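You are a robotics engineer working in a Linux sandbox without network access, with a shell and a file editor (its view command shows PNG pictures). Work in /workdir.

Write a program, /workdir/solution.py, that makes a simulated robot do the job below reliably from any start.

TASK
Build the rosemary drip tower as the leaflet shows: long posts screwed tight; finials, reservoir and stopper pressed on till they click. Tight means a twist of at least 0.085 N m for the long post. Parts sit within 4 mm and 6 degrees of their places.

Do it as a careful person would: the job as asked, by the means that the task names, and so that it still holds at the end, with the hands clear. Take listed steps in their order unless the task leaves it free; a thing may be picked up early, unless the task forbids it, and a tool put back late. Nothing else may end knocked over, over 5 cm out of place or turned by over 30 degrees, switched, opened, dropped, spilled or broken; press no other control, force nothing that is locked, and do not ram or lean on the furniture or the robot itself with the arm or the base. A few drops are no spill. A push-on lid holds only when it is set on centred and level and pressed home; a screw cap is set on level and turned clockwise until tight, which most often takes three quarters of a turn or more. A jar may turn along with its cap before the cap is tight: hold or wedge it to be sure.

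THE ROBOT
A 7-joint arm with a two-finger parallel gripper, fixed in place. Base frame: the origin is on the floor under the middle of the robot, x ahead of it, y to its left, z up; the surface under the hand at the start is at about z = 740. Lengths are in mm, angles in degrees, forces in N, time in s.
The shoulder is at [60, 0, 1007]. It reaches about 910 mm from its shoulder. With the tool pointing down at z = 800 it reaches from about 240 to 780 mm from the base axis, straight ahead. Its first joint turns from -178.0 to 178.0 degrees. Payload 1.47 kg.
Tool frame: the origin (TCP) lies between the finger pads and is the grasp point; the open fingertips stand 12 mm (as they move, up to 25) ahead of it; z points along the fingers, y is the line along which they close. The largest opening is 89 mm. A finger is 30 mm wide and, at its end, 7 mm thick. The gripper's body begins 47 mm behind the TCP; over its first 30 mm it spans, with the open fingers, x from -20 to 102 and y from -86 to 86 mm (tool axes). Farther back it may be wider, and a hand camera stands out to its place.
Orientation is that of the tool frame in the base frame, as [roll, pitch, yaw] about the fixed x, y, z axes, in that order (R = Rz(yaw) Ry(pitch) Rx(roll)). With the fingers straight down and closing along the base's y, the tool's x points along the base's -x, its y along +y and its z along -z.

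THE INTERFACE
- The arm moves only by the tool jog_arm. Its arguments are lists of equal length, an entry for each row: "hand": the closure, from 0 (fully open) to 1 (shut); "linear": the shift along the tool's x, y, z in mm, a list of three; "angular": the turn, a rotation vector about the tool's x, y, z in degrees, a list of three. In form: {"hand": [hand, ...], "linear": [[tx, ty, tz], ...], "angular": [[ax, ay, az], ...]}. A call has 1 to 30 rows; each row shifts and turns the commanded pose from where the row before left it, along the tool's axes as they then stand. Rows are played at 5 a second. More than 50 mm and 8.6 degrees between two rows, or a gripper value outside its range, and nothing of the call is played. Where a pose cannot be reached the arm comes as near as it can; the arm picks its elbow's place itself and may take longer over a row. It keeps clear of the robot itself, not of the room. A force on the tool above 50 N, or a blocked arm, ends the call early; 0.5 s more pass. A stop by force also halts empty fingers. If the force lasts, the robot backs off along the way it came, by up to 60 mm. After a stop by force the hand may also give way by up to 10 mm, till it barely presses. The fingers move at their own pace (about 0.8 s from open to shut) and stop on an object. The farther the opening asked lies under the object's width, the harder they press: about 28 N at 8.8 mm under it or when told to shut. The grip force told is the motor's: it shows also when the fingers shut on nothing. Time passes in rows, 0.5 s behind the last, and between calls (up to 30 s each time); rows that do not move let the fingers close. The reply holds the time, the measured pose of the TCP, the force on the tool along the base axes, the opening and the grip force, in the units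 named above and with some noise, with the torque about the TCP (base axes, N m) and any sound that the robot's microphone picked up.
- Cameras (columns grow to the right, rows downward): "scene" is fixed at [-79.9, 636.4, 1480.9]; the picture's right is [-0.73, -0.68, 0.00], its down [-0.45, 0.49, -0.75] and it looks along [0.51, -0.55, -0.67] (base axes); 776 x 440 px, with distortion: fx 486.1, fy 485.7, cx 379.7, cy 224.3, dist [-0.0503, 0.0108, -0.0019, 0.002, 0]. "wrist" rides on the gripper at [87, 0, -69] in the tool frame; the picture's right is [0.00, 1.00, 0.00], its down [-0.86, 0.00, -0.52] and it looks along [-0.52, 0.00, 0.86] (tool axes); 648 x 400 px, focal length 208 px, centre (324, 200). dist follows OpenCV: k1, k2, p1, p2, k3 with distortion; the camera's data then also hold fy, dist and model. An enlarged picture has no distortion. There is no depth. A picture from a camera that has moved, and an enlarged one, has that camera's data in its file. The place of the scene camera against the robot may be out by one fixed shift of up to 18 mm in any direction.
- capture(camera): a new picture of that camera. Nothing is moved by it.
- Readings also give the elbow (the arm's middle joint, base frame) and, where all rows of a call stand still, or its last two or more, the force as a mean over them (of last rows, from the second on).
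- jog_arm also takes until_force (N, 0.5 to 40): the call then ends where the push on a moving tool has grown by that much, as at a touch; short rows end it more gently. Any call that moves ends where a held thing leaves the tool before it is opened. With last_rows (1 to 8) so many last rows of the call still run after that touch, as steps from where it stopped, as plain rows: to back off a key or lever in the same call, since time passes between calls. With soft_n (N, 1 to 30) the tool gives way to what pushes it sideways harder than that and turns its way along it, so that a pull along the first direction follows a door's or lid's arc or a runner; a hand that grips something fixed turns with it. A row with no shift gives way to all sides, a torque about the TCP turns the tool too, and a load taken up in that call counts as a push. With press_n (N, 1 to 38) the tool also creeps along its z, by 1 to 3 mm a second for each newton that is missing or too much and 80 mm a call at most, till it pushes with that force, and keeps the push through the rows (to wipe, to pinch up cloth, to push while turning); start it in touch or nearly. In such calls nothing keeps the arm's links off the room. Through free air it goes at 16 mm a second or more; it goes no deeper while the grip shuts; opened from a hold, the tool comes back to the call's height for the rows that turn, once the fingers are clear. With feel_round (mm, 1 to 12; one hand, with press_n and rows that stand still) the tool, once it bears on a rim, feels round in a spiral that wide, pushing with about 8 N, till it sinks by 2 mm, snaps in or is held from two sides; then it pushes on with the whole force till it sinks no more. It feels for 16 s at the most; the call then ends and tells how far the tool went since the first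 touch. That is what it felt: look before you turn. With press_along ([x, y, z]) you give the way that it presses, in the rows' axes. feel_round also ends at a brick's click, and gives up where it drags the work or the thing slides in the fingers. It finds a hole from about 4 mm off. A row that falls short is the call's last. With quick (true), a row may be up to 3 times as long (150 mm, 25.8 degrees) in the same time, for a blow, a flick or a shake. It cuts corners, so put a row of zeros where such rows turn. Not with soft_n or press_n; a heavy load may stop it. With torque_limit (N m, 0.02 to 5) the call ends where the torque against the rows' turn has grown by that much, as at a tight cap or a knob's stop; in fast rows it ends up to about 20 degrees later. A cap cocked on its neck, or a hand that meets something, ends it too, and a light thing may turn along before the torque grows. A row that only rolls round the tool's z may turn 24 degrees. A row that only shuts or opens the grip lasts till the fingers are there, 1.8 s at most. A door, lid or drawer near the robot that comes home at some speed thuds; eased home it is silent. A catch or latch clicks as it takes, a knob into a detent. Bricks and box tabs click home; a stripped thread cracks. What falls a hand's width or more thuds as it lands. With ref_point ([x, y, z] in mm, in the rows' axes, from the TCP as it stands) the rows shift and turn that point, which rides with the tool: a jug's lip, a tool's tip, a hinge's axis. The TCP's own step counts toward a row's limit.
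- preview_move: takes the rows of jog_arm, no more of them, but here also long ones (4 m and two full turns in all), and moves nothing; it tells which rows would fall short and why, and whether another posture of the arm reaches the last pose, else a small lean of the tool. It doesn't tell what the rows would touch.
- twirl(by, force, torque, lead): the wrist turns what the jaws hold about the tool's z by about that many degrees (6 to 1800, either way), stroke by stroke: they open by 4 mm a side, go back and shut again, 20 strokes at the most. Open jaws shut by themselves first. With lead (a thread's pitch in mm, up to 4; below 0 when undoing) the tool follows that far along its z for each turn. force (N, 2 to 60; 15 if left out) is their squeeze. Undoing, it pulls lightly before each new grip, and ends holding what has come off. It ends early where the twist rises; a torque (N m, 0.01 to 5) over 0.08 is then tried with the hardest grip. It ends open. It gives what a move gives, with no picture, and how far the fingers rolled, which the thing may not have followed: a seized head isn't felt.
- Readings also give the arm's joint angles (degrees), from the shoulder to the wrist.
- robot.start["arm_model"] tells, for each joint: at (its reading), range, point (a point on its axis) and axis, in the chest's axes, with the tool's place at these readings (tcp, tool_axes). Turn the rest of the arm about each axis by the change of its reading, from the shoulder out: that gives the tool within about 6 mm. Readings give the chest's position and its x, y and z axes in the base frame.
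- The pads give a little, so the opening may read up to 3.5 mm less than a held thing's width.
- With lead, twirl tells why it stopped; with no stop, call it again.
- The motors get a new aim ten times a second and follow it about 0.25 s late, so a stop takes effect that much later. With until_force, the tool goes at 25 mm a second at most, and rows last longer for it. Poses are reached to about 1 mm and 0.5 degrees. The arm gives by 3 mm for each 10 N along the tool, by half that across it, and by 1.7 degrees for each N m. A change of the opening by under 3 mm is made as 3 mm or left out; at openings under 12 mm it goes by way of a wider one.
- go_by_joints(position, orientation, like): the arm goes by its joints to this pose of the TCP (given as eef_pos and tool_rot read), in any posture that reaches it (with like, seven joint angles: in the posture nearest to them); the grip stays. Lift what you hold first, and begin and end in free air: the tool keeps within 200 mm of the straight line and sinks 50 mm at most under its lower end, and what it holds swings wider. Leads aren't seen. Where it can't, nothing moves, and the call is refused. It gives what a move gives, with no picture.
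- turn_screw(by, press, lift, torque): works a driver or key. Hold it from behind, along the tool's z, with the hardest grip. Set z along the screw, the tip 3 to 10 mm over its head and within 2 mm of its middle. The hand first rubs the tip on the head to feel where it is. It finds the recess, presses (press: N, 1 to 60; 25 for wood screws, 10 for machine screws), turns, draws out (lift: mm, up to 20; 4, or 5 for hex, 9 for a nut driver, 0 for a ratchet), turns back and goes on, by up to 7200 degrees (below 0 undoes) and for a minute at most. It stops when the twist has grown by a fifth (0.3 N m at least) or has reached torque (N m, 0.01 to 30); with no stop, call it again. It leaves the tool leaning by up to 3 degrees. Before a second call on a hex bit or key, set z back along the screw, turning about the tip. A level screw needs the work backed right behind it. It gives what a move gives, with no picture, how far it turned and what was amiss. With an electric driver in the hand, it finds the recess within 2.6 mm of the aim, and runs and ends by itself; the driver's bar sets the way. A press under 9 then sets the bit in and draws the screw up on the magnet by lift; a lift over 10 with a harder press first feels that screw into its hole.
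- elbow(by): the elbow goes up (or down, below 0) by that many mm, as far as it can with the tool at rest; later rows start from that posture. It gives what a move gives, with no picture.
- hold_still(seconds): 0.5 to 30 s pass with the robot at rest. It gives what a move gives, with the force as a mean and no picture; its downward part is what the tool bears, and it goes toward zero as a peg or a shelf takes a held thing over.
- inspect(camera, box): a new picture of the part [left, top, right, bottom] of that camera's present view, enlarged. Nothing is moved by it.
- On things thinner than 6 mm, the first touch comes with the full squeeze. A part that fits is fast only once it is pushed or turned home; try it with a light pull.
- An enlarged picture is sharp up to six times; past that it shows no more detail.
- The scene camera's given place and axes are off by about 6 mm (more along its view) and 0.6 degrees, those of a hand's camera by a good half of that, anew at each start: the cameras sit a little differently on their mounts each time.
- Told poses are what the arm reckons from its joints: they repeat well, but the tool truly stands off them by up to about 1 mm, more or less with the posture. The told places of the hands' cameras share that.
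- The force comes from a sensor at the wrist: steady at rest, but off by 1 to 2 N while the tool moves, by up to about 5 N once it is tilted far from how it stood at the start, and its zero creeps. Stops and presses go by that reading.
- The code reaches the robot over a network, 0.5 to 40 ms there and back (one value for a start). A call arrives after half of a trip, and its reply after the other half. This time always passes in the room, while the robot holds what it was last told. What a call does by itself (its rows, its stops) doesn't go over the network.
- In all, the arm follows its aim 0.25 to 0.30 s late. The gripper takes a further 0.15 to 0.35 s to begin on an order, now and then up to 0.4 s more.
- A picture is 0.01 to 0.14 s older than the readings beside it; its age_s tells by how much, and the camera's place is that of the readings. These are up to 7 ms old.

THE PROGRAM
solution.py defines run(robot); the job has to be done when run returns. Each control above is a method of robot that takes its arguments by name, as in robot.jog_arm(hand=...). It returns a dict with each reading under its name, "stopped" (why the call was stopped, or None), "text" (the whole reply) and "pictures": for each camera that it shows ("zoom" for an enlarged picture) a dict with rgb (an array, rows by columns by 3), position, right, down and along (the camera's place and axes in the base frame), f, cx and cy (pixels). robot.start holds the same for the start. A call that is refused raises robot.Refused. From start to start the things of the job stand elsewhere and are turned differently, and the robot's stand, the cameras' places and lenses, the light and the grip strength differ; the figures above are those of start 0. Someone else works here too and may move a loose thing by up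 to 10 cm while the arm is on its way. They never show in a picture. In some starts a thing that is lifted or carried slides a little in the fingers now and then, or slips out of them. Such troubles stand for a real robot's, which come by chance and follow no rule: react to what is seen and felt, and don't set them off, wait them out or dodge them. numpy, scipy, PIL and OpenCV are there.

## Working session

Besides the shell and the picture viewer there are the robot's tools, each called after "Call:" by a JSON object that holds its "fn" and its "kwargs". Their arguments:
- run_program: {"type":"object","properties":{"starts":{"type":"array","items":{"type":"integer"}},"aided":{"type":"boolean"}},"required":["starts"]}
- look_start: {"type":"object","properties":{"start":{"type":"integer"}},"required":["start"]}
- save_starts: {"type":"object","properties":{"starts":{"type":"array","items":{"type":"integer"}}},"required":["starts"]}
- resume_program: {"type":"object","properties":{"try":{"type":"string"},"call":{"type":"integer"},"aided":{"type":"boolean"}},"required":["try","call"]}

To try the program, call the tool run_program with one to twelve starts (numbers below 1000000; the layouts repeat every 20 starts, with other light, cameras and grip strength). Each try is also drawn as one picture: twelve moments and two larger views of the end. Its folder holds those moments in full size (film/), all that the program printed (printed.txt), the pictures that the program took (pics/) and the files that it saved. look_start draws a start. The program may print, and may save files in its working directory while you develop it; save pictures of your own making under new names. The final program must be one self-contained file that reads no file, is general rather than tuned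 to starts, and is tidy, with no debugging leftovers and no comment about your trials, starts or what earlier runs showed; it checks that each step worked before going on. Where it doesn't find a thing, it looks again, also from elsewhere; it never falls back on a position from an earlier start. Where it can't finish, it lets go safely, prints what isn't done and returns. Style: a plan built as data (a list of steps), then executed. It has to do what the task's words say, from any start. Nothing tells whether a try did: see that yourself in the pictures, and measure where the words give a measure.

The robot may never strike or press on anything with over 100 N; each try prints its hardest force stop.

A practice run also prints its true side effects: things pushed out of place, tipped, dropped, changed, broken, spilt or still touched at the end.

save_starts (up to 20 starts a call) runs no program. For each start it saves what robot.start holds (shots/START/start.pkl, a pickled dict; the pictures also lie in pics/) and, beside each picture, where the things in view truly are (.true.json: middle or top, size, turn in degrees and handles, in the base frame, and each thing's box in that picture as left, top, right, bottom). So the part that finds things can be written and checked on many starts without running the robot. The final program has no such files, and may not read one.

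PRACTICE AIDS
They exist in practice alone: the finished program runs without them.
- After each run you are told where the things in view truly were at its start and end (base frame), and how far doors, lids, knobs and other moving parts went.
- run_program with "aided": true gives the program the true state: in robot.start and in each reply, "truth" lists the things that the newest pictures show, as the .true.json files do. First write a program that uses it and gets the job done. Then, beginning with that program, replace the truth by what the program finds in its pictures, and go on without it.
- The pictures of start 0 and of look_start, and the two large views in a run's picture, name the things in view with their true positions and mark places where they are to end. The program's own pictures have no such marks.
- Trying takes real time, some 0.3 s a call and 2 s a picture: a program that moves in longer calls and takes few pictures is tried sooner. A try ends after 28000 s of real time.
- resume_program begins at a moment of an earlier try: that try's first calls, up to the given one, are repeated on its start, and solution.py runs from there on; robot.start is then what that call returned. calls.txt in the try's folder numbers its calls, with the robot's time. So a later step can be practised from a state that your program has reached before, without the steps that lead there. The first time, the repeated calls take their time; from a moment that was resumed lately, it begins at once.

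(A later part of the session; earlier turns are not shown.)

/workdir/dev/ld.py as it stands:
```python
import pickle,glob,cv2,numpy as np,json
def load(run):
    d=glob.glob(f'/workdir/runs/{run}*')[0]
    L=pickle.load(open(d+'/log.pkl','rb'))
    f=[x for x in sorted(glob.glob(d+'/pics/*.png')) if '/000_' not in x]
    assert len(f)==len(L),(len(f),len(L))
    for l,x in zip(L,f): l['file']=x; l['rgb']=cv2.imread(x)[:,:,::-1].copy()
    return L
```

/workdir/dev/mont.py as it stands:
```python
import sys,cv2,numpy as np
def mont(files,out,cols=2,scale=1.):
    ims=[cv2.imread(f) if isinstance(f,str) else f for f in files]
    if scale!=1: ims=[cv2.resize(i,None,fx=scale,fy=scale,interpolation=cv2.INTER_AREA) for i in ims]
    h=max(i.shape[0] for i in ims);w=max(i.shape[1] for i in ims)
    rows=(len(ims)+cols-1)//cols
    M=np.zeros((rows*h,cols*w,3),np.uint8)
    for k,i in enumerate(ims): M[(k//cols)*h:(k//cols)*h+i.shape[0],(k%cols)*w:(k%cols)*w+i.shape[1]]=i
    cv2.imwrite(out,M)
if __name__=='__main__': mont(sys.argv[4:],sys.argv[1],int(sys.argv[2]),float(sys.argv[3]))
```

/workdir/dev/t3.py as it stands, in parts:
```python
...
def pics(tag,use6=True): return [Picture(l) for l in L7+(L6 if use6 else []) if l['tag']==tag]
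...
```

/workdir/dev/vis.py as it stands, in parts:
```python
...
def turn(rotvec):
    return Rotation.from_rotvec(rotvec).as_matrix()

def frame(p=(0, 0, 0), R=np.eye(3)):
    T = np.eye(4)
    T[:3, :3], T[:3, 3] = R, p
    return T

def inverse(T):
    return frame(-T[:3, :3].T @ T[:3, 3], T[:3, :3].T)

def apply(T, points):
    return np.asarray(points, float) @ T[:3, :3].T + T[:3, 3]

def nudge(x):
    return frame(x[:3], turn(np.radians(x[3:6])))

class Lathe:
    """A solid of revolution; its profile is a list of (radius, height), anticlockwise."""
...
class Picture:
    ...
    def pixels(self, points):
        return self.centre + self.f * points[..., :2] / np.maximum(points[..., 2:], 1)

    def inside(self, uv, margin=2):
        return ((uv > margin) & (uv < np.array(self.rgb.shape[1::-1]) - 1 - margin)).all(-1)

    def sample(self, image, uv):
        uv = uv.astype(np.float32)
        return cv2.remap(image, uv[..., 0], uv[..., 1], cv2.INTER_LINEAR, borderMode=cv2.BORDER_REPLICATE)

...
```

View /tmp/a.png

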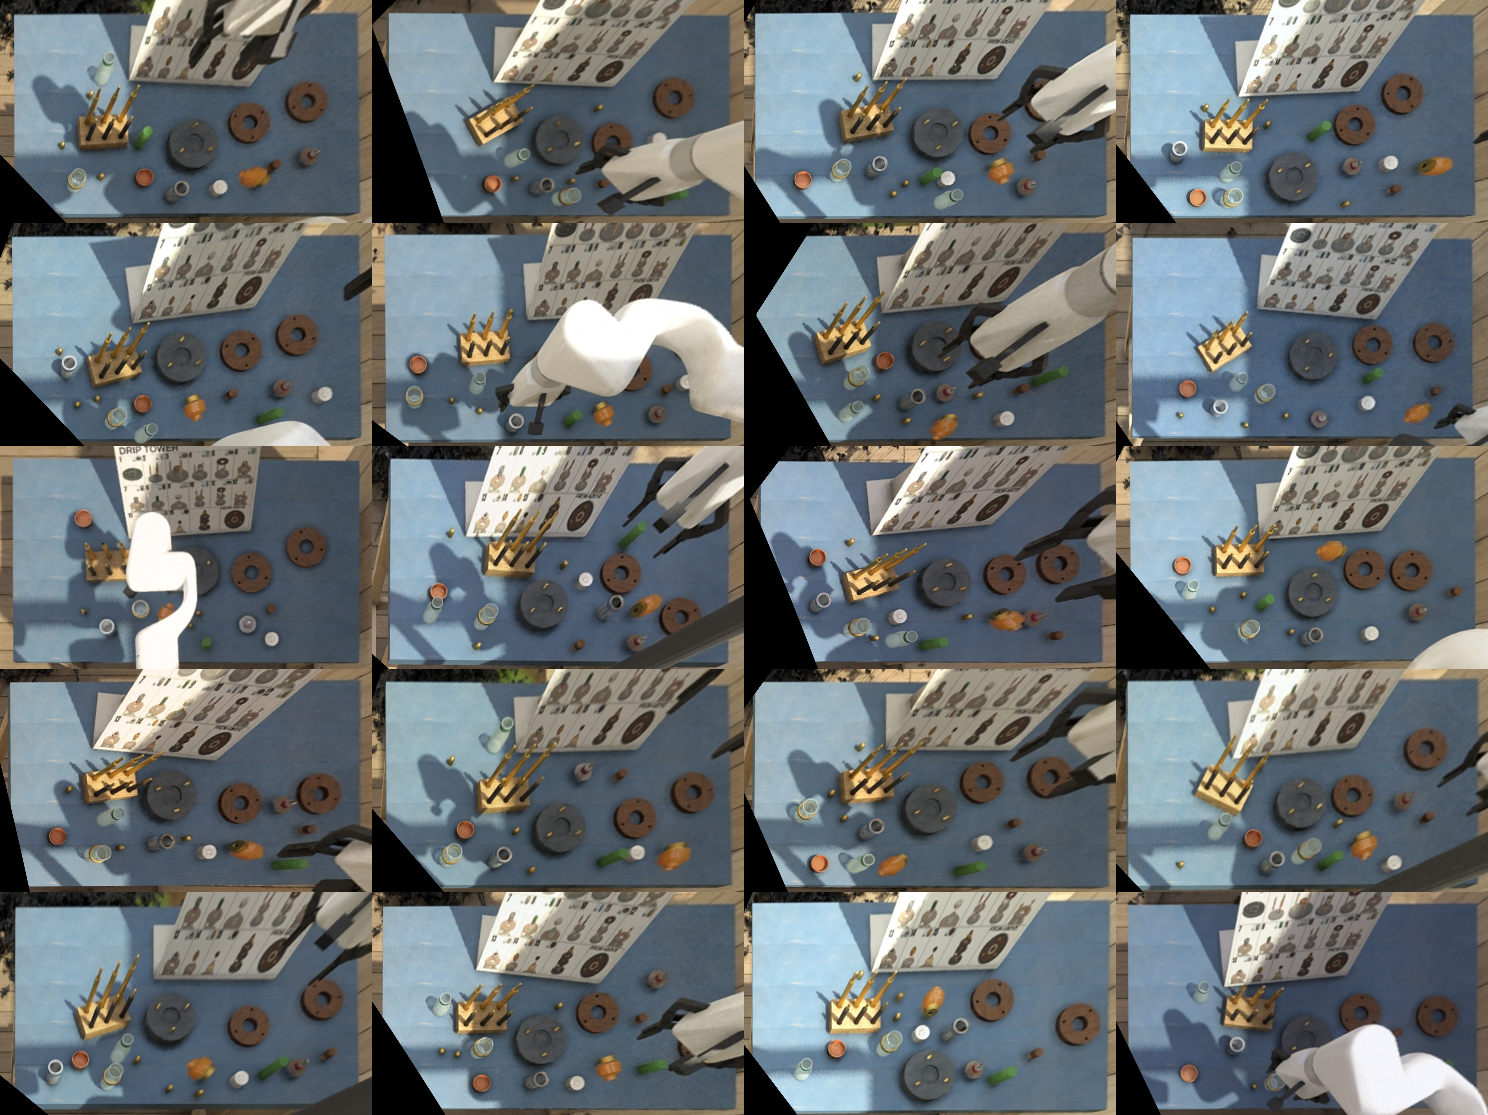

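```bash
cd /workdir
cat > dev/arm0.py <<'EOF'
import pickle
def pointing(yaw, lean=0.0, roll=0.0):
    c, s = np.cos(np.radians(yaw)), np.sin(np.radians(yaw))
    return np.array([[c, s, 0], [s, -c, 0], [0, 0, -1.0]]) @ turn(np.radians([0, lean, 0])) @ turn(np.radians([roll, 0, 0]))
def rotvec(R):
    return np.degrees(Rotation.from_matrix(R).as_rotvec())
class Chain:
    def __init__(self, start):
        m = start["arm_model"]
        chest = frame(start["chest position"])
        self.zero, self.range = np.array(m["at"]), np.array(m["range"])
        self.points, self.axes = apply(chest, m["point"]), np.array(m["axis"])
        self.axes /= np.linalg.norm(self.axes, axis=1, keepdims=True)
        self.cross = np.array([np.cross(np.eye(3), a) for a in self.axes])
        self.tool = frame(start["eef_pos"], Rotation.from_euler("xyz", start["tool_rot"], degrees=True).as_matrix())
    def forward(self, q):
        T, points, axes = np.eye(4), [], []
        for a, K, p, w in zip(np.radians(q - self.zero), self.cross, self.points, self.axes):
            points.append(apply(T, p)); axes.append(T[:3, :3] @ w)
            R = np.eye(3) + np.sin(a) * K + (1 - np.cos(a)) * K @ K
            T = T @ frame(p - R @ p, R)
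        return T @ self.tool, np.array(points), np.array(axes)
    def solve(self, T):
        wrist = apply(T, [0, 0, -247]) - self.points[0]
        bearing = np.degrees(np.arctan2(wrist[1], wrist[0]))
        spin = (bearing - np.degrees(np.arctan2(T[1, 1], T[0, 1])) - 90 + 180) % 360 - 180
        q = np.array([bearing, 0, 0, 110, 0, 70, spin])
        free = [0, 1, 3, 4, 5, 6]
        for _ in range(40):
            S, points, axes = self.forward(q)
            e = np.r_[T[:3, 3] - S[:3, 3], 300 * np.radians(rotvec(T[:3, :3] @ S[:3, :3].T))]
            if np.linalg.norm(e) < 0.2:
                q[6] = (q[6] + 180) % 360 - 180
                return q
            J = np.c_[np.cross(axes, S[:3, 3] - points), 300 * axes][free].T
            step = np.degrees(np.linalg.solve(J.T @ J + 100 * np.eye(6), J.T @ e))
            q[free] += step * min(1, 25 / np.abs(step).max())
        return None
class Arm:
    def __init__(self, robot):
        self.robot, self.chain, self.hand, self.log = robot, Chain(robot.start), 0.0, []
        self.read(robot.start); self.aim = self.pose
    def read(self, r):
        self.last = r
        self.pose = frame(r["eef_pos"], Rotation.from_euler("xyz", r["tool_rot"], degrees=True).as_matrix())
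        self.q = np.array(r["joint angles"])
        return r
    def play(self, poses, **kw):
        steps = [inverse(a) @ b for a, b in zip([self.aim] + poses, poses)]
        r = self.read(self.robot.jog_arm(hand=[self.hand] * len(steps), linear=[s[:3, 3].tolist() for s in steps], angular=[rotvec(s[:3, :3]).tolist() for s in steps], **kw))
        self.aim = self.pose if r["stopped"] else poses[-1]
        return r
    def line(self, T, step=40, rest=0, **kw):
        d, w = T[:3, 3] - self.aim[:3, 3], rotvec(T[:3, :3] @ self.aim[:3, :3].T)
        n = int(np.ceil(max(np.linalg.norm(d) / step, np.linalg.norm(w) / 8, 1)))
        return self.play([frame(self.aim[:3, 3] + d * s, turn(np.radians(w * s)) @ self.aim[:3, :3]) for s in np.arange(1, n + 1) / n] + [T] * rest, **kw)
    def swing(self, T):
        q = self.chain.solve(T)
        r = self.read(self.robot.go_by_joints(position=T[:3, 3].tolist(), orientation=Rotation.from_matrix(T[:3, :3]).as_euler("xyz", degrees=True).tolist(), like=q.tolist()))
        self.aim = T
        print('swing', q.round(), self.q, (self.pose[:3, 3] - T[:3, 3]).round(1), r['clock'], r['stopped'])
        return r
    def pic(self, box=None, tag='', cam='wrist'):
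        r = self.robot.capture(camera=cam) if box is None else self.robot.inspect(camera=cam, box=[float(b) for b in box])
        P = list(r['pictures'].values())[0]
        self.log.append(dict(tag=tag, cam=cam, pose=self.pose, q=self.q, w=self.last['grip_width'], box=box, truth=r.get('truth'), **{k: v for k, v in P.items() if k != 'rgb'}))
        pickle.dump(self.log, open('log.pkl', 'wb'))
        return P
def find_table(c):
    g = np.arange(-1000, 1500, 5.0)
    X = np.stack([*np.meshgrid(g, g), np.full((len(g),) * 2, 740)], -1)
    d = X - c['position']; z = np.maximum(d @ c['along'], 1); x = d @ c['right'] / z; y = d @ c['down'] / z
    k = c.get('dist', np.zeros(5)); r2 = np.minimum(x * x + y * y, 2); s = 1 + k[0] * r2 + k[1] * r2 ** 2
    o = cv2.remap(cv2.blur(c['rgb'], (3, 3)), (c['cx'] + c['f'] * x * s).astype(np.float32), (c['cy'] + c['f'] * y * s).astype(np.float32), 1).astype(np.float32)
    m = cv2.morphologyEx(((o[..., 2] > 1.15 * o[..., 0] + 5) & (o[..., 1] > o[..., 0])).astype(np.uint8), cv2.MORPH_OPEN, np.ones((5, 5)))
    (cx, cy), (w, h), a = cv2.minAreaRect(X[m > 0][:, :2].astype(np.float32))
    T = nudge([cx, cy, 740, 0, 0, a + 90 * (w < h)])
    return T if T[:2, 1] @ T[:2, 3] > 0 else T @ nudge([0, 0, 0, 0, 0, 180])
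EOF
cat > dev/e4.py <<'EOF'
def run(robot):
    a=Arm(robot); rng=np.random.default_rng(0)
    T=frame([450,200,1050],pointing(20)); a.swing(T)
    for step in [0.7,2,6,20,45]:
      for rest in (0,2):
        E=[]
        for i in range(7):
            d=rng.normal(size=3); d*=max(4,step*1.9)/np.linalg.norm(d)
            G=frame(T[:3,3]+d*(i%2==0),T[:3,:3]); a.line(G,step,rest); E.append(a.pose[:3,3]-G[:3,3])
        print(step,rest,'mean',np.mean(E,0).round(2),'sd',np.std(E,0).round(2))
        a.line(T)
    for i in range(8):
        G=frame(T[:3,3]-[0,0,2*i],T[:3,:3]); a.line(G); print((a.pose[:3,3]-G[:3,3]).round(1),end='')
    print()
    for gain in (1,.5):
      for k in range(4):
        G=frame(T[:3,3]+rng.normal(size=3)*20,T[:3,:3]); a.line(G); e=[]
        for i in range(7):
            d=G[:3,3]-a.pose[:3,3]; e.append(np.hypot(*d[:2])); a.line(frame(d*gain)@a.aim)
        print(gain,np.round(e,1))
    a.swing(frame([500,-200,1050],pointing(130,20)))
    a.swing(frame([500,-200,1050],pointing(-160,-20)))
    print(robot.preview_move(hand=[0],linear=[[-500,0,0]],angular=[[0,0,0]]))
EOF
cat dev/vis.py dev/arm0.py dev/e4.py > solution.py
```

```text
(no output)
```

Call:
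{"fn": "run_program", "kwargs": {"starts": [0], "aided": true}}

```text
start 0: the program ran to its end; ended at 175 s after 156 calls; force stops 0; side effects: none; picture: runs/008_start0/film.png
truly, at the start (base frame, mm): tower base middle [478.0, 42.0, 757.0], turned -88.0 degrees; short post middle [494.0, 400.0, 791.0], turned -87.0 degrees; short post middle [497.0, 345.0, 791.0], turned -87.0 degrees; short post middle [500.0, 291.0, 791.0], turned -87.0 degrees; ring shelf middle [559.0, -161.0, 745.0], turned -22.0 degrees; ring shelf middle [631.0, -360.0, 745.0], turned 144.0 degrees; drip dish middle [368.0, 205.0, 747.0], turned -61.0 degrees; small carafe middle [719.0, 346.0, 773.0], turned 22.0 degrees; infusion cup middle [344.0, 444.0, 770.0], turned -35.0 degrees; steel filter middle [308.0, 108.0, 766.0], turned -40.0 degrees; rosemary pod middle [489.0, 220.0, 769.0], turned 42.0 degrees; spreader lid middle [332.0, -50.0, 748.0], turned -42.0 degrees; drip valve middle [437.0, -354.0, 761.0], turned -74.0 degrees; long post middle [548.0, 403.0, 810.0], turned -87.0 degrees; finial middle [657.0, 386.0, 751.0], turned 86.0 degrees; long post middle [551.0, 348.0, 810.0], turned -87.0 degrees
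truly, at the end (base frame, mm): tower base middle [478.0, 42.0, 757.0], turned -88.0 degrees; short post middle [494.0, 400.0, 791.0], turned -87.0 degrees; short post middle [497.0, 345.0, 791.0], turned -87.0 degrees; short post middle [500.0, 291.0, 791.0], turned -87.0 degrees; ring shelf middle [559.0, -161.0, 745.0], turned -22.0 degrees; ring shelf middle [631.0, -360.0, 745.0], turned 144.0 degrees; drip dish middle [368.0, 205.0, 747.0], turned -61.0 degrees; small carafe middle [719.0, 346.0, 773.0], turned 22.0 degrees; infusion cup middle [344.0, 444.0, 770.0], turned -35.0 degrees; steel filter middle [308.0, 108.0, 766.0], turned -40.0 degrees; rosemary pod middle [489.0, 220.0, 769.0], turned 42.0 degrees; spreader lid middle [332.0, -50.0, 748.0], turned -42.0 degrees; drip valve middle [437.0, -354.0, 761.0], turned -74.0 degrees; long post middle [548.0, 403.0, 810.0], turned -87.0 degrees; finial middle [657.0, 386.0, 751.0], turned 86.0 degrees; long post middle [551.0, 348.0, 810.0], turned -87.0 degrees
 223.0 mm and 0.0 degrees; no clear posture reaches the last pose from here)', 'would fall short': 'row 1 (row 1: the arm is stretched; short by 223.0 mm and 0.0 degrees; no clear posture reaches the last pose from here)', 'truth': [{'name': 'tower base', 'centre': [478.0, 42.0, 757.0], 'size': [166.0, 166.0, 35.0], 'yaw': -88.0, 'tilt': 0, 'foot_top_z': [740.0, 775.0]}, {'name': 'short post', 'centre': [494.0, 400.0, 791.0], 'size': [16.0, 16.0, 90.0], 'yaw': -87.0, 'tilt': 0, 'foot_top_z': [746.0, 836.0]}, {'name': 'short post', 'centre': [497.0, 345.0, 791.0], 'size': [16.0, 16.0, 90.0], 'yaw': -87.0, 'tilt': 0, 'foot_top_z': [746.0, 836.0]}, {'name': 'short post', 'centre': [500.0, 291.0, 791.0], 'size': [16.0, 16.0, 90.0], 'yaw': -87.0, 'tilt':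 0, 'foot_top_z': [746.0, 836.0]}, {'name': 'ring shelf', 'centre': [559.0, -161.0, 745.0], 'size': [136.0, 136.0, 10.0], 'yaw': -22.0, 'tilt': 0, 'foot_top_z': [740.0, 750.0]}, {'name': 'ring shelf', 'centre': [631.0, -360.0, 745.0], 'size': [136.0, 136.0, 10.0], 'yaw': 144.0, 'tilt': 0, 'foot_top_z': [740.0, 750.0]}, {'name': 'drip dish', 'centre': [368.0, 205.0, 747.0], 'size': [59.0, 59.0, 15.0], 'yaw': -61.0, 'tilt': 0, 'foot_top_z': [740.0, 755.0]}, {'name': 'small carafe', 'centre': [719.0, 346.0, 773.0], 'size': [50.0, 50.0, 66.0], 'yaw': 22.0, 'tilt': 0, 'foot_top_z': [740.0, 806.0]}, {'name': 'infusion cup', 'centre': [344.0, 444.0, 770.0], 'size': [58.0, 58.0, 60.0], 'yaw': -35.0, 'tilt': 0, 'foot_top_z': [740.0, 800.0]}, {'name': 'steel filter', 'centre': [308.0, 108.0, 766.0], 'size': [49.0, 49.0, 52.0], 'yaw': -40.0, 'tilt': 0, 'foot_top_z': [740.0, 792.0]}, {'name': 'rosemary pod', 'centre': [489.0, 220.0, 769.0], 'size': [33.0, 33.0, 58.0], 'yaw': 42.0, 'tilt': 0, 'foot_top_z': [740.0, 798.0]}, {'name': 'spreader lid', 'centre': [332.0, -50.0, 748.0], 'size': [47.0, 47.0, 17.0], 'yaw': -42.0, 'tilt': 0, 'foot_top_z': [740.0, 757.0]}, {'name': 'drip valve', 'centre': [437.0, -354.0, 761.0], 'size': [58.0, 58.0, 42.0], 'yaw': -74.0, 'tilt': 0, 'foot_top_z': [740.0, 782.0]}, {'name': 'long post', 'centre': [548.0, 403.0, 810.0], 'size': [16.0, 16.0, 129.0], 'yaw': -87.0, 'tilt': 0, 'foot_top_z': [746.0, 875.0]}, {'name': 'finial', 'centre': [657.0, 386.0, 751.0], 'size': [18.0, 18.0, 22.0], 'yaw': 86.0, 'tilt': 0, 'foot_top_z': [740.0, 761.0]}, {'name': 'long post', 'centre': [551.0, 348.0, 810.0], 'size': [16.0, 16.0, 129.0], 'yaw': -87.0, 'tilt': 0, 'foot_top_z': [746.0, 875.0]}], 'pictures': {}}
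```

```bash
cd /workdir; head -14 runs/008*/printed.txt
```

```text
swing [ 27.  -8.   0. 112.   0.  76.   7.] [ 22.2  -7.8   4.6 111.7   0.7  76.2   6.7] [0.  0.3 0.1] 3.7 None
0.7 0 mean [-0.04 -0.03 -0.1 ] sd [0.25 0.31 0.19]
0.7 2 mean [-0.1   0.12 -0.2 ] sd [0.25 0.24 0.35]
2 0 mean [-0.03  0.05 -0.1 ] sd [0.28 0.2  0.38]
2 2 mean [-0.01 -0.57 -0.3 ] sd [0.2  0.25 0.16]
6 0 mean [ 0.15 -0.31 -0.17] sd [0.33 0.16 0.23]
6 2 mean [ 0.2  -0.26 -0.17] sd [0.29 0.37 0.34]
20 0 mean [ 0.14 -0.19 -0.01] sd [0.25 0.39 0.2 ]
20 2 mean [-0.05  0.07 -0.05] sd [0.33 0.18 0.3 ]
45 0 mean [-0.24  0.16 -0.25] sd [0.37 0.36 0.44]
45 2 mean [-0.08  0.17 -0.29] sd [0.23 0.27 0.25]
[ 0.5 -0.1 -0.3][ 0.2  0.  -0.4][ 0.3 -0.2 -0.5][-0.3  0.2 -0.4][ 0.2 -0.3 -0.2][0.2 0.  0.1][0.  0.1 0.1][ 0.1 -0.1 -0.1]
1 [0.9 0.6 0.5 0.7 0.9 0.7 0.8]
1 [0.5 0.6 0.6 0.2 0.1 0.1 0.2]
```

```bash
cd /workdir
cat > dev/e5.py <<'EOF'
def run(robot):
    a=Arm(robot); table=find_table(robot.start['pictures']['scene']); J=a.chain.points[0]
    w=Picture(robot.start['pictures']['wrist']); cam=inverse(a.pose)@w.told
    def zoom(X,h,tag):
        u=w.pixels(apply(inverse(a.pose@cam),X)); u=np.clip(u,[1.62*h,h],[648-1.62*h,400-h])
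        a.pic([u[0]-1.62*h,u[1]-h,u[0]+1.62*h,u[1]+h],tag)
    a.line(frame([0,0,1080-a.pose[2,3]])@a.aim)
    pts=[(u,-210) for u in (400,135,-135,-400)]+[(u,70) for u in (-400,-135,135,400)]
    for u,v in pts:
        X=apply(table,[u,v,0]); d=X[:2]-J[:2]; r=np.linalg.norm(d); rc=np.clip(r,400,740)
        R=pointing(np.degrees(np.arctan2(d[1],d[0])),15+np.degrees(np.arctan2(r-rc,420)))
        a.swing(frame(np.r_[J[:2]+d/r*rc,1160]-R@cam[:3,3],R))
        zoom(X,100,'tile')
        if v>0 and abs(u)<200: a.pic(None,'full')
    C=min((np.array(t['centre']) for t in robot.start['truth'] if t['name']=='ring shelf'),key=lambda c:np.hypot(*(c-J)[:2]))+[0,0,5]
    b=np.degrees(np.arctan2(*(C-J)[1::-1]))
    a.swing(frame(C+[0,0,280],pointing(b-135)))
    for yaw,lean,off,h in [(-135,0,0,150),(-45,0,0,150),(45,0,0,150),(135,0,0,150),(90,0,-35,85),(-90,0,-35,85),(0,30,0,110)]:
        R=pointing(b+yaw,lean); a.line(frame(C+R@[0,off,-h],R),rest=1)
        zoom(C,80*208/apply(inverse(a.pose@cam),C)[2],'cal')
EOF
cat dev/vis.py dev/arm0.py dev/e5.py | sed "s/print('swing'/if r['stopped'] or abs(q-self.q).max()>15: print('swing'/" > solution.py
```

```text
(no output)
```

Call:
{"fn": "run_program", "kwargs": {"starts": [20,21,29,31,33,36,38,39], "aided": true}}

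```text
start 20: the program ran to its end; ended at 41 s after 34 calls; force stops 0; side effects: none; picture: runs/009_start20/film.png
truly, at the start (base frame, mm): tower base middle [478.0, 42.0, 757.0], turned -88.0 degrees; short post middle [494.0, 400.0, 791.0], turned -87.0 degrees; short post middle [497.0, 345.0, 791.0], turned -87.0 degrees; short post middle [500.0, 291.0, 791.0], turned -87.0 degrees; ring shelf middle [559.0, -161.0, 745.0], turned -22.0 degrees; ring shelf middle [631.0, -360.0, 745.0], turned 144.0 degrees; drip dish middle [368.0, 205.0, 747.0], turned -61.0 degrees; small carafe middle [719.0, 346.0, 773.0], turned 22.0 degrees; infusion cup middle [344.0, 444.0, 770.0], turned -35.0 degrees; steel filter middle [308.0, 108.0, 766.0], turned -40.0 degrees; rosemary pod middle [489.0, 220.0, 769.0], turned 42.0 degrees; spreader lid middle [332.0, -50.0, 748.0], turned -42.0 degrees; drip valve middle [437.0, -354.0, 761.0], turned -74.0 degrees; long post middle [548.0, 403.0, 810.0], turned -87.0 degrees; finial middle [657.0, 386.0, 751.0], turned 86.0 degrees; long post middle [551.0, 348.0, 810.0], turned -87.0 degrees
truly, at the end (base frame, mm): tower base middle [478.0, 42.0, 757.0], turned -88.0 degrees; short post middle [494.0, 400.0, 791.0], turned -87.0 degrees; short post middle [497.0, 345.0, 791.0], turned -87.0 degrees; short post middle [500.0, 291.0, 791.0], turned -87.0 degrees; ring shelf middle [559.0, -161.0, 745.0], turned -22.0 degrees; ring shelf middle [631.0, -360.0, 745.0], turned 144.0 degrees; drip dish middle [368.0, 205.0, 747.0], turned -61.0 degrees; small carafe middle [719.0, 346.0, 773.0], turned 22.0 degrees; infusion cup middle [344.0, 444.0, 770.0], turned -35.0 degrees; steel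 filter middle [308.0, 108.0, 766.0], turned -40.0 degrees; rosemary pod middle [489.0, 220.0, 769.0], turned 42.0 degrees; spreader lid middle [332.0, -50.0, 748.0], turned -42.0 degrees; drip valve middle [437.0, -354.0, 761.0], turned -74.0 degrees; long post middle [548.0, 403.0, 810.0], turned -87.0 degrees; finial middle [657.0, 386.0, 751.0], turned 86.0 degrees; long post middle [551.0, 348.0, 810.0], turned -87.0 degrees

start 21: the program ran to its end; ended at 43 s after 34 calls; force stops 0; side effects: none; picture: runs/009_start21/film.png
truly, at the start (base frame, mm): tower base middle [447.0, 407.0, 757.0], turned -33.0 degrees; short post middle [278.0, 596.0, 791.0], turned -16.0 degrees; short post middle [331.0, 582.0, 791.0], turned -16.0 degrees; short post middle [384.0, 567.0, 791.0], turned -16.0 degrees; ring shelf middle [583.0, 264.0, 745.0], turned -36.0 degrees; ring shelf middle [847.0, 222.0, 745.0], turned -127.0 degrees; drip dish middle [182.0, 461.0, 747.0], turned -46.0 degrees; small carafe middle [290.0, 471.0, 773.0], turned -5.0 degrees; infusion cup middle [314.0, 260.0, 770.0], turned 136.0 degrees; steel filter middle [283.0, 341.0, 766.0], turned -134.0 degrees; rosemary pod middle [580.0, 3.0, 769.0], turned -144.0 degrees; spreader lid middle [697.0, 162.0, 748.0], turned 80.0 degrees; drip valve middle [558.0, 90.0, 761.0], turned 32.0 degrees; long post middle [292.0, 648.0, 810.0], turned -16.0 degrees; finial middle [631.0, 385.0, 751.0], turned -73.0 degrees; long post middle [345.0, 634.0, 810.0], turned -16.0 degrees
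truly, at the end (base frame, mm): tower base middle [447.0, 407.0, 757.0], turned -33.0 degrees; short post middle [278.0, 596.0, 791.0], turned -16.0 degrees; short post middle [331.0, 582.0, 791.0], turned -16.0 degrees; short post middle [384.0, 567.0, 791.0], turned -16.0 degrees; ring shelf middle [583.0, 264.0, 745.0], turned -36.0 degrees; ring shelf middle [847.0, 222.0, 745.0], turned -127.0 degrees; drip dish middle [182.0, 461.0, 747.0], turned -46.0 degrees; small carafe middle [290.0, 471.0, 773.0], turned -5.0 degrees; infusion cup middle [314.0, 260.0, 770.0], turned 136.0 degrees; steel filter middle [283.0, 341.0, 766.0], turned -134.0 degrees; rosemary pod middle [580.0, 3.0, 769.0], turned -144.0 degrees; spreader lid middle [697.0, 162.0, 748.0], turned 80.0 degrees; drip valve middle [558.0, 90.0, 761.0], turned 32.0 degrees; long post middle [292.0, 648.0, 810.0], turned -16.0 degrees; finial middle [631.0, 385.0, 751.0], turned -73.0 degrees; long post middle [345.0, 634.0, 810.0], turned -16.0 degrees
swing [  3.   1.   0. 103.  -0.  61.   0.] [ 28.5   1.7 -26.3 102.7   1.1  60.9  -0.9] [-0.2  0.  -0.1] 4.1 None

start 29: the program ran to its end; ended at 40 s after 34 calls; force stops 0; side effects: none; picture: runs/009_start29/film.png
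truly, at the start (base frame, mm): tower base middle [289.0, 394.0, 757.0], turned -43.0 degrees; short post middle [262.0, 608.0, 791.0], turned -48.0 degrees; short post middle [298.0, 567.0, 791.0], turned -48.0 degrees; short post middle [335.0, 526.0, 791.0], turned -48.0 degrees; ring shelf middle [572.0, 280.0, 745.0], turned -46.0 degrees; ring shelf middle [615.0, 24.0, 745.0], turned 132.0 degrees; drip dish middle [63.0, 679.0, 747.0], turned 131.0 degrees; small carafe middle [-12.0, 642.0, 773.0], turned 154.0 degrees; infusion cup middle [100.0, 501.0, 770.0], turned 145.0 degrees; steel filter middle [429.0, 227.0, 766.0], turned -155.0 degrees; rosemary pod middle [657.0, 348.0, 769.0], turned -72.0 degrees; spreader lid middle [456.0, 353.0, 748.0], turned -87.0 degrees; drip valve middle [430.0, 75.0, 761.0], turned 159.0 degrees; long post middle [302.0, 644.0, 810.0], turned -48.0 degrees; finial middle [243.0, 796.0, 751.0], turned 80.0 degrees; long post middle [339.0, 603.0, 810.0], turned -48.0 degrees
truly, at the end (base frame, mm): tower base middle [289.0, 394.0, 757.0], turned -43.0 degrees; short post middle [262.0, 608.0, 791.0], turned -48.0 degrees; short post middle [298.0, 567.0, 791.0], turned -48.0 degrees; short post middle [335.0, 526.0, 791.0], turned -48.0 degrees; ring shelf middle [572.0, 280.0, 745.0], turned -46.0 degrees; ring shelf middle [615.0, 24.0, 745.0], turned 132.0 degrees; drip dish middle [63.0, 679.0, 747.0], turned 131.0 degrees; small carafe middle [-12.0, 642.0, 773.0], turned 154.0 degrees; infusion cup middle [100.0, 501.0, 770.0], turned 145.0 degrees; steel filter middle [429.0, 227.0, 766.0], turned -155.0 degrees; rosemary pod middle [657.0, 348.0, 769.0], turned -72.0 degrees; spreader lid middle [456.0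, 353.0, 748.0], turned -87.0 degrees; drip valve middle [430.0, 75.0, 761.0], turned 159.0 degrees; long post middle [302.0, 644.0, 810.0], turned -48.0 degrees; finial middle [243.0, 796.0, 751.0], turned 80.0 degrees; long post middle [339.0, 603.0, 810.0], turned -48.0 degrees

start 31: the program ran to its end; ended at 38 s after 34 calls; force stops 0; side effects: none; picture: runs/009_start31/film.png
truly, at the start (base frame, mm): tower base middle [353.0, 393.0, 757.0], turned -46.0 degrees; short post middle [201.0, 670.0, 791.0], turned -44.0 degrees; short post middle [241.0, 631.0, 791.0], turned -44.0 degrees; short post middle [280.0, 593.0, 791.0], turned -44.0 degrees; ring shelf middle [545.0, 319.0, 745.0], turned -53.0 degrees; ring shelf middle [654.0, 202.0, 745.0], turned -45.0 degrees; drip dish middle [112.0, 776.0, 747.0], turned -103.0 degrees; small carafe middle [62.0, 692.0, 773.0], turned -119.0 degrees; infusion cup middle [102.0, 460.0, 770.0], turned 148.0 degrees; steel filter middle [234.0, 293.0, 766.0], turned 149.0 degrees; rosemary pod middle [208.0, 484.0, 769.0], turned 129.0 degrees; spreader lid middle [397.0, 151.0, 748.0], turned 161.0 degrees; drip valve middle [560.0, 89.0, 761.0], turned -25.0 degrees; long post middle [239.0, 708.0, 810.0], turned -44.0 degrees; finial middle [77.0, 597.0, 751.0], turned -29.0 degrees; long post middle [278.0, 670.0, 810.0], turned -44.0 degrees
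truly, at the end (base frame, mm): tower base middle [353.0, 393.0, 757.0], turned -46.0 degrees; short post middle [201.0, 670.0, 791.0], turned -44.0 degrees; short post middle [241.0, 631.0, 791.0], turned -44.0 degrees; short post middle [280.0, 593.0, 791.0], turned -44.0 degrees; ring shelf middle [545.0, 319.0, 745.0], turned -53.0 degrees; ring shelf middle [654.0, 202.0, 745.0], turned -45.0 degrees; drip dish middle [112.0, 776.0, 747.0], turned -103.0 degrees; small carafe middle [62.0, 692.0, 773.0], turned -119.0 degrees; infusion cup middle [102.0, 460.0, 770.0], turned 148.0 degrees; steel filter middle [234.0, 293.0, 766.0], turned 149.0 degrees; rosemary pod middle [208.0, 484.0, 769.0], turned 129.0 degrees; spreader lid middle [397.0, 151.0, 748.0], turned 161.0 degrees; drip valve middle [560.0, 89.0, 761.0], turned -25.0 degrees; long post middle [239.0, 708.0, 810.0], turned -44.0 degrees; finial middle [77.0, 597.0, 751.0], turned -29.0 degrees; long post middle [278.0, 670.0, 810.0], turned -44.0 degrees

start 33: the program ran to its end; ended at 40 s after 34 calls; force stops 0; side effects: none; picture: runs/009_start33/film.png
truly, at the start (base frame, mm): tower base middle [328.0, 357.0, 757.0], turned -42.0 degrees; short post middle [215.0, 587.0, 791.0], turned -41.0 degrees; short post middle [257.0, 551.0, 791.0], turned -41.0 degrees; short post middle [298.0, 515.0, 791.0], turned -41.0 degrees; ring shelf middle [550.0, 193.0, 745.0], turned -50.0 degrees; ring shelf middle [756.0, 114.0, 745.0], turned -127.0 degrees; drip dish middle [101.0, 578.0, 747.0], turned -60.0 degrees; small carafe middle [383.0, 711.0, 773.0], turned 144.0 degrees; infusion cup middle [-11.0, 550.0, 770.0], turned -61.0 degrees; steel filter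 middle [99.0, 431.0, 766.0], turned -159.0 degrees; rosemary pod middle [363.0, 169.0, 769.0], turned -27.0 degrees; spreader lid middle [456.0, 113.0, 748.0], turned 89.0 degrees; drip valve middle [524.0, 433.0, 761.0], turned -171.0 degrees; long post middle [251.0, 627.0, 810.0], turned -41.0 degrees; finial middle [166.0, 323.0, 751.0], turned 60.0 degrees; long post middle [292.0, 591.0, 810.0], turned -41.0 degrees
truly, at the end (base frame, mm): tower base middle [328.0, 357.0, 757.0], turned -42.0 degrees; short post middle [215.0, 587.0, 791.0], turned -41.0 degrees; short post middle [257.0, 551.0, 791.0], turned -41.0 degrees; short post middle [298.0, 515.0, 791.0], turned -41.0 degrees; ring shelf middle [550.0, 193.0, 745.0], turned -50.0 degrees; ring shelf middle [756.0, 114.0, 745.0], turned -127.0 degrees; drip dish middle [101.0, 578.0, 747.0], turned -60.0 degrees; small carafe middle [383.0, 711.0, 773.0], turned 144.0 degrees; infusion cup middle [-11.0, 550.0, 770.0], turned -61.0 degrees; steel filter middle [99.0, 431.0, 766.0], turned -159.0 degrees; rosemary pod middle [363.0, 169.0, 769.0], turned -27.0 degrees; spreader lid middle [456.0, 113.0, 748.0], turned 89.0 degrees; drip valve middle [524.0, 433.0, 761.0], turned -171.0 degrees; long post middle [251.0, 627.0, 810.0], turned -41.0 degrees; finial middle [166.0, 323.0, 751.0], turned 60.0 degrees; long post middle [292.0, 591.0, 810.0], turned -41.0 degrees

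start 36: the program ran to its end; ended at 42 s after 34 calls; force stops 0; side effects: none; picture: runs/009_start36/film.png
truly, at the start (base frame, mm): tower base middle [470.0, 498.0, 757.0], turned 134.0 degrees; short post middle [252.0, 667.0, 791.0], turned -27.0 degrees; short post middle [301.0, 642.0, 791.0], turned -27.0 degrees; short post middle [350.0, 617.0, 791.0], turned -27.0 degrees; ring shelf middle [657.0, 287.0, 745.0], turned -171.0 degrees; ring shelf middle [902.0, 172.0, 745.0], turned 110.0 degrees; drip dish middle [154.0, 614.0, 747.0], turned -71.0 degrees; small carafe middle [260.0, 534.0, 773.0], turned -83.0 degrees; infusion cup middle [168.0, 492.0, 770.0], turned 125.0 degrees; steel filter middle [45.0, 640.0, 766.0], turned -157.0 degrees; rosemary pod middle [574.0, 132.0, 769.0], turned -133.0 degrees; spreader lid middle [496.0, 180.0, 748.0], turned 36.0 degrees; drip valve middle [656.0, 72.0, 761.0], turned -55.0 degrees; long post middle [277.0, 715.0, 810.0], turned -27.0 degrees; finial middle [304.0, 327.0, 751.0], turned -19.0 degrees; long post middle [326.0, 690.0, 810.0], turned -27.0 degrees
truly, at the end (base frame, mm): tower base middle [470.0, 498.0, 757.0], turned 134.0 degrees; short post middle [252.0, 667.0, 791.0], turned -27.0 degrees; short post middle [301.0, 642.0, 791.0], turned -27.0 degrees; short post middle [350.0, 617.0, 791.0], turned -27.0 degrees; ring shelf middle [657.0, 287.0, 745.0], turned -171.0 degrees; ring shelf middle [902.0, 172.0, 745.0], turned 110.0 degrees; drip dish middle [154.0, 614.0, 747.0], turned -71.0 degrees; small carafe middle [260.0, 534.0, 773.0], turned -83.0 degrees; infusion cup middle [168.0, 492.0, 770.0], turned 125.0 degrees; steel filter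 middle [45.0, 640.0, 766.0], turned -157.0 degrees; rosemary pod middle [574.0, 132.0, 769.0], turned -133.0 degrees; spreader lid middle [496.0, 180.0, 748.0], turned 36.0 degrees; drip valve middle [656.0, 72.0, 761.0], turned -55.0 degrees; long post middle [277.0, 715.0, 810.0], turned -27.0 degrees; finial middle [304.0, 327.0, 751.0], turned -19.0 degrees; long post middle [326.0, 690.0, 810.0], turned -27.0 degrees

start 38: the program ran to its end; ended at 40 s after 34 calls; force stops 0; side effects: none; picture: runs/009_start38/film.png
truly, at the start (base frame, mm): tower base middle [313.0, 267.0, 757.0], turned -38.0 degrees; short post middle [223.0, 599.0, 791.0], turned -44.0 degrees; short post middle [262.0, 560.0, 791.0], turned -44.0 degrees; short post middle [301.0, 522.0, 791.0], turned -44.0 degrees; ring shelf middle [648.0, 291.0, 745.0], turned 53.0 degrees; ring shelf middle [793.0, 30.0, 745.0], turned 158.0 degrees; drip dish middle [164.0, 545.0, 747.0], turned 129.0 degrees; small carafe middle [27.0, 570.0, 773.0], turned 58.0 degrees; infusion cup middle [279.0, 432.0, 770.0], turned 139.0 degrees; steel filter middle [461.0, 312.0, 766.0], turned -45.0 degrees; rosemary pod middle [467.0, 98.0, 769.0], turned 53.0 degrees; spreader lid middle [398.0, 381.0, 748.0], turned 111.0 degrees; drip valve middle [435.0, 172.0, 761.0], turned -25.0 degrees; long post middle [260.0, 638.0, 810.0], turned -44.0 degrees; finial middle [436.0, 518.0, 751.0], turned 70.0 degrees; long post middle [300.0, 599.0, 810.0], turned -44.0 degrees
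truly, at the end (base frame, mm): tower base middle [313.0, 267.0, 757.0], turned -38.0 degrees; short post middle [223.0, 599.0, 791.0], turned -44.0 degrees; short post middle [262.0, 560.0, 791.0], turned -44.0 degrees; short post middle [301.0, 522.0, 791.0], turned -44.0 degrees; ring shelf middle [648.0, 291.0, 745.0], turned 53.0 degrees; ring shelf middle [793.0, 30.0, 745.0], turned 158.0 degrees; drip dish middle [164.0, 545.0, 747.0], turned 129.0 degrees; small carafe middle [27.0, 570.0, 773.0], turned 58.0 degrees; infusion cup middle [279.0, 432.0, 770.0], turned 139.0 degrees; steel filter middle [461.0, 312.0, 766.0], turned -45.0 degrees; rosemary pod middle [467.0, 98.0, 769.0], turned 53.0 degrees; spreader lid middle [398.0, 381.0, 748.0], turned 111.0 degrees; drip valve middle [435.0, 172.0, 761.0], turned -25.0 degrees; long post middle [260.0, 638.0, 810.0], turned -44.0 degrees; finial middle [436.0, 518.0, 751.0], turned 70.0 degrees; long post middle [300.0, 599.0, 810.0], turned -44.0 degrees

start 39: the program crashed; ended at 16 s after 19 calls; force stops 0; side effects: none; picture: runs/009_start39/film.png
truly, at the start (base frame, mm): tower base middle [443.0, 442.0, 757.0], turned -42.0 degrees; short post middle [320.0, 671.0, 791.0], turned -52.0 degrees; short post middle [354.0, 628.0, 791.0], turned -52.0 degrees; short post middle [388.0, 584.0, 791.0], turned -52.0 degrees; ring shelf middle [645.0, 373.0, 745.0], turned -49.0 degrees; ring shelf middle [825.0, 180.0, 745.0], turned -111.0 degrees; drip dish middle [88.0, 645.0, 747.0], turned 100.0 degrees; small carafe middle [306.0, 803.0, 773.0], turned 88.0 degrees; infusion cup middle [263.0, 420.0, 770.0], turned 140.0 degrees; steel filter middle [256.0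, 597.0, 766.0], turned -38.0 degrees; rosemary pod middle [687.0, 64.0, 769.0], turned 168.0 degrees; spreader lid middle [554.0, 247.0, 748.0], turned 48.0 degrees; drip valve middle [557.0, 144.0, 761.0], turned -49.0 degrees; long post middle [363.0, 704.0, 810.0], turned -52.0 degrees; finial middle [214.0, 455.0, 751.0], turned 18.0 degrees; long post middle [396.0, 661.0, 810.0], turned -52.0 degrees
truly, at the end (base frame, mm): tower base middle [443.0, 442.0, 757.0], turned -42.0 degrees; short post middle [320.0, 671.0, 791.0], turned -52.0 degrees; short post middle [354.0, 628.0, 791.0], turned -52.0 degrees; short post middle [388.0, 584.0, 791.0], turned -52.0 degrees; ring shelf middle [645.0, 373.0, 745.0], turned -49.0 degrees; ring shelf middle [825.0, 180.0, 745.0], turned -111.0 degrees; drip dish middle [88.0, 645.0, 747.0], turned 100.0 degrees; small carafe middle [306.0, 803.0, 773.0], turned 88.0 degrees; infusion cup middle [263.0, 420.0, 770.0], turned 140.0 degrees; steel filter middle [256.0, 597.0, 766.0], turned -38.0 degrees; rosemary pod middle [687.0, 64.0, 769.0], turned 168.0 degrees; spreader lid middle [554.0, 247.0, 748.0], turned 48.0 degrees; drip valve middle [557.0, 144.0, 761.0], turned -49.0 degrees; long post middle [363.0, 704.0, 810.0], turned -52.0 degrees; finial middle [214.0, 455.0, 751.0], turned 18.0 degrees; long post middle [396.0, 661.0, 810.0], turned -52.0 degrees
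Traceback (most recent call last):
  File "solution.py", line 260, in run
    a.swing(frame(C+[0,0,280],pointing(b-135)))
    ~~~~~~~^^^^^^^^^^^^^^^^^^^^^^^^^^^^^^^^^^^^
  File "solution.py", line 224, in swing
    r = self.read(self.robot.go_by_joints(position=T[:3, 3].tolist(), orientation=Rotation.from_matrix(T[:3, :3]).as_euler("xyz", degrees=True).tolist(), like=q.tolist()))
                                                                                                                                                               ^^^^^^^^
AttributeError: 'NoneType' object has no attribute 'tolist'
```

```bash
cd /workdir; ls runs
```

```text
002_start1
003_start1
004_start4
005_start4
006_start4
007_start4
008_start0
009_start20
009_start21
009_start29
009_start31
009_start33
009_start36
009_start38
009_start39
```

```bash
cd /workdir
cat > dev/t7.py <<'EOF'
from ld import *; from shapes import *; from mont import mont
import re
np.set_printoptions(suppress=True,linewidth=200)
ring=[Lathe(PROFILE['shelf'])]+[Lathe([(5.4,10),(4.36,10),(4.36,9)],c,False) for c in CIRCLE]
names={'tower base':'base','ring shelf':'shelf','drip dish':'dish','small carafe':'carafe','infusion cup':'cup','steel filter':'filter','rosemary pod':'pod','spreader lid':'lid','drip valve':'valve'}
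probe={'base':(65,22),'shelf':(38,10),'dish':(10,4),'carafe':(16.5,66),'cup':(27,40),'filter':(21.5,52),'pod':(8,58),'lid':(16,17),'valve':(21,15),'finial':(4,20),'long post':(0,60),'short post':(0,50)}
D={};S={}
for s in (20,21,29,31,33,36,38):
    L=load(f'009_start{s}'); tr={}
    for l in L:
        for t in l['truth']: tr[(names.get(t['name'],t['name']),*t['centre'][:2])]=t
    cal=[Picture(l) for l in L if l['tag']=='cal']
    k=min((k for k in tr if k[0]=='shelf'),key=lambda k:np.hypot(k[1]-60,k[2]))
    lay=lambda x:[(p,ring,inverse(p.told@nudge(x[:6]))@nudge([*x[6:9],0,0,x[9]])) for p in cal]
    x,q=fit(lay,[0]*6+[k[1],k[2],740,tr[k]['yaw']],[4]*3+[.5]*3+[2,2,.7,2],(30,20,12,8,5,3,2,2))
    print(s,(x-([0]*6+[k[1],k[2],740,tr[k]['yaw']])).round(2),q.round(2),len(tr))
    D[s]=(x,tr)
    for l in L:
        if l['tag']!='tile': continue
        p=Picture(l); C=inverse(p.told@nudge(x[:6])); lg=np.log(cv2.blur(p.rgb.astype(np.float32),(3,3))+6)
        ch=np.dstack([lg[...,2]-lg[...,0],lg[...,1]-(lg[...,0]+lg[...,2])/2,lg.mean(2)])
        tb=np.median(ch[ch[...,0]>.15],0); S.setdefault('table',[]).append(tb); S.setdefault('table5',[]).append(np.percentile(ch[ch[...,0]>.15],5,0))
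        for k,t in tr.items():
            r,h=probe[k[0]]; a=np.arange(12)*.52
            uv=p.pixels(apply(C,np.c_[k[1]+r*np.cos(a),k[2]+r*np.sin(a),0*a+t['foot_top_z'][0]+h]))
            if p.inside(uv).all(): S.setdefault(k[0],[]).append(np.median(p.sample(ch,uv[None])[0],0)-[0,tb[1],tb[2]])
pickle.dump(D,open('/workdir/dev/cal9.pkl','wb'))
for k,v in S.items(): print('%-11s'%k,len(v),np.percentile(v,[3,50,97],axis=0).T.round(2).tolist())
mont([l['rgb'][...,::-1] for l in load('009_start29') if l['tag']!='cal'][:9],'/tmp/a.png',3,.7)
EOF
cd dev; python3 t7.py
```

```text
20 [ 0.34  0.04  0.2   0.08  0.31 -0.59  0.45 -0.07 -0.15  0.5 ] 0.88 16
21 [-0.2   2.63 -1.6   0.09 -0.12 -0.13 -0.13  1.23 -0.63 -0.13] 0.86 16
29 [ 1.59  0.84  4.44 -0.12 -0.12 -0.09  0.61  0.09  0.1   0.12] 0.89 16
31 [-3.75 -2.3   2.41  0.3   0.01  0.59 -0.91 -0.16  0.04 -0.14] 0.86 16
33 [-0.5  -2.98 -0.64  0.26  0.37 -0.54 -0.18  1.2   0.02  0.94] 0.84 16
36 [ 0.86 -0.2  -0.4   0.17 -0.02 -0.27  0.09  0.12  1.12  0.3 ] 0.9 16
38 [-0.52 -2.34  0.55 -0.38 -0.64  0.32 -0.38  0.02  0.03 -0.89] 0.86 16
table       56 [[0.22, 0.3, 0.41], [-0.02, 0.01, 0.04], [4.41, 4.66, 5.16]]
table5      56 [[0.16, 0.21, 0.32], [-0.03, -0.0, 0.01], [4.13, 4.38, 4.62]]
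shelf       24 [[-0.67, -0.53, -0.45], [-0.05, -0.04, -0.03], [-0.33, -0.25, -0.16]]
valve       13 [[-0.32, -0.04, 0.09], [-0.03, -0.02, 0.01], [-0.03, 0.58, 0.67]]
base        12 [[-0.04, 0.07, 0.13], [-0.01, -0.01, -0.01], [-0.23, -0.19, -0.15]]
dish        17 [[-0.77, -0.69, -0.28], [-0.06, -0.04, -0.01], [0.02, 0.35, 0.71]]
filter      13 [[-0.11, 0.01, 0.07], [-0.02, -0.02, -0.01], [0.35, 0.71, 0.8]]
lid         17 [[-0.17, -0.09, 0.01], [-0.0, -0.0, 0.0], [0.68, 0.72, 0.8]]
short post  51 [[-0.77, -0.4, -0.06], [-0.03, 0.02, 0.07], [-1.23, -0.75, -0.24]]
pod         14 [[-0.29, -0.19, -0.09], [0.42, 0.44, 0.47], [-0.15, -0.08, 0.16]]
cup         11 [[-0.58, -0.44, -0.25], [0.08, 0.1, 0.15], [0.12, 0.45, 0.65]]
long post   37 [[-1.51, -1.07, -0.67], [0.07, 0.21, 0.33], [-0.85, -0.1, 0.07]]
finial      18 [[-0.88, -0.8, -0.56], [0.13, 0.19, 0.2], [-0.29, 0.01, 0.3]]
carafe      11 [[-0.06, 0.04, 0.12], [0.02, 0.03, 0.04], [0.25, 0.46, 0.63]]
```

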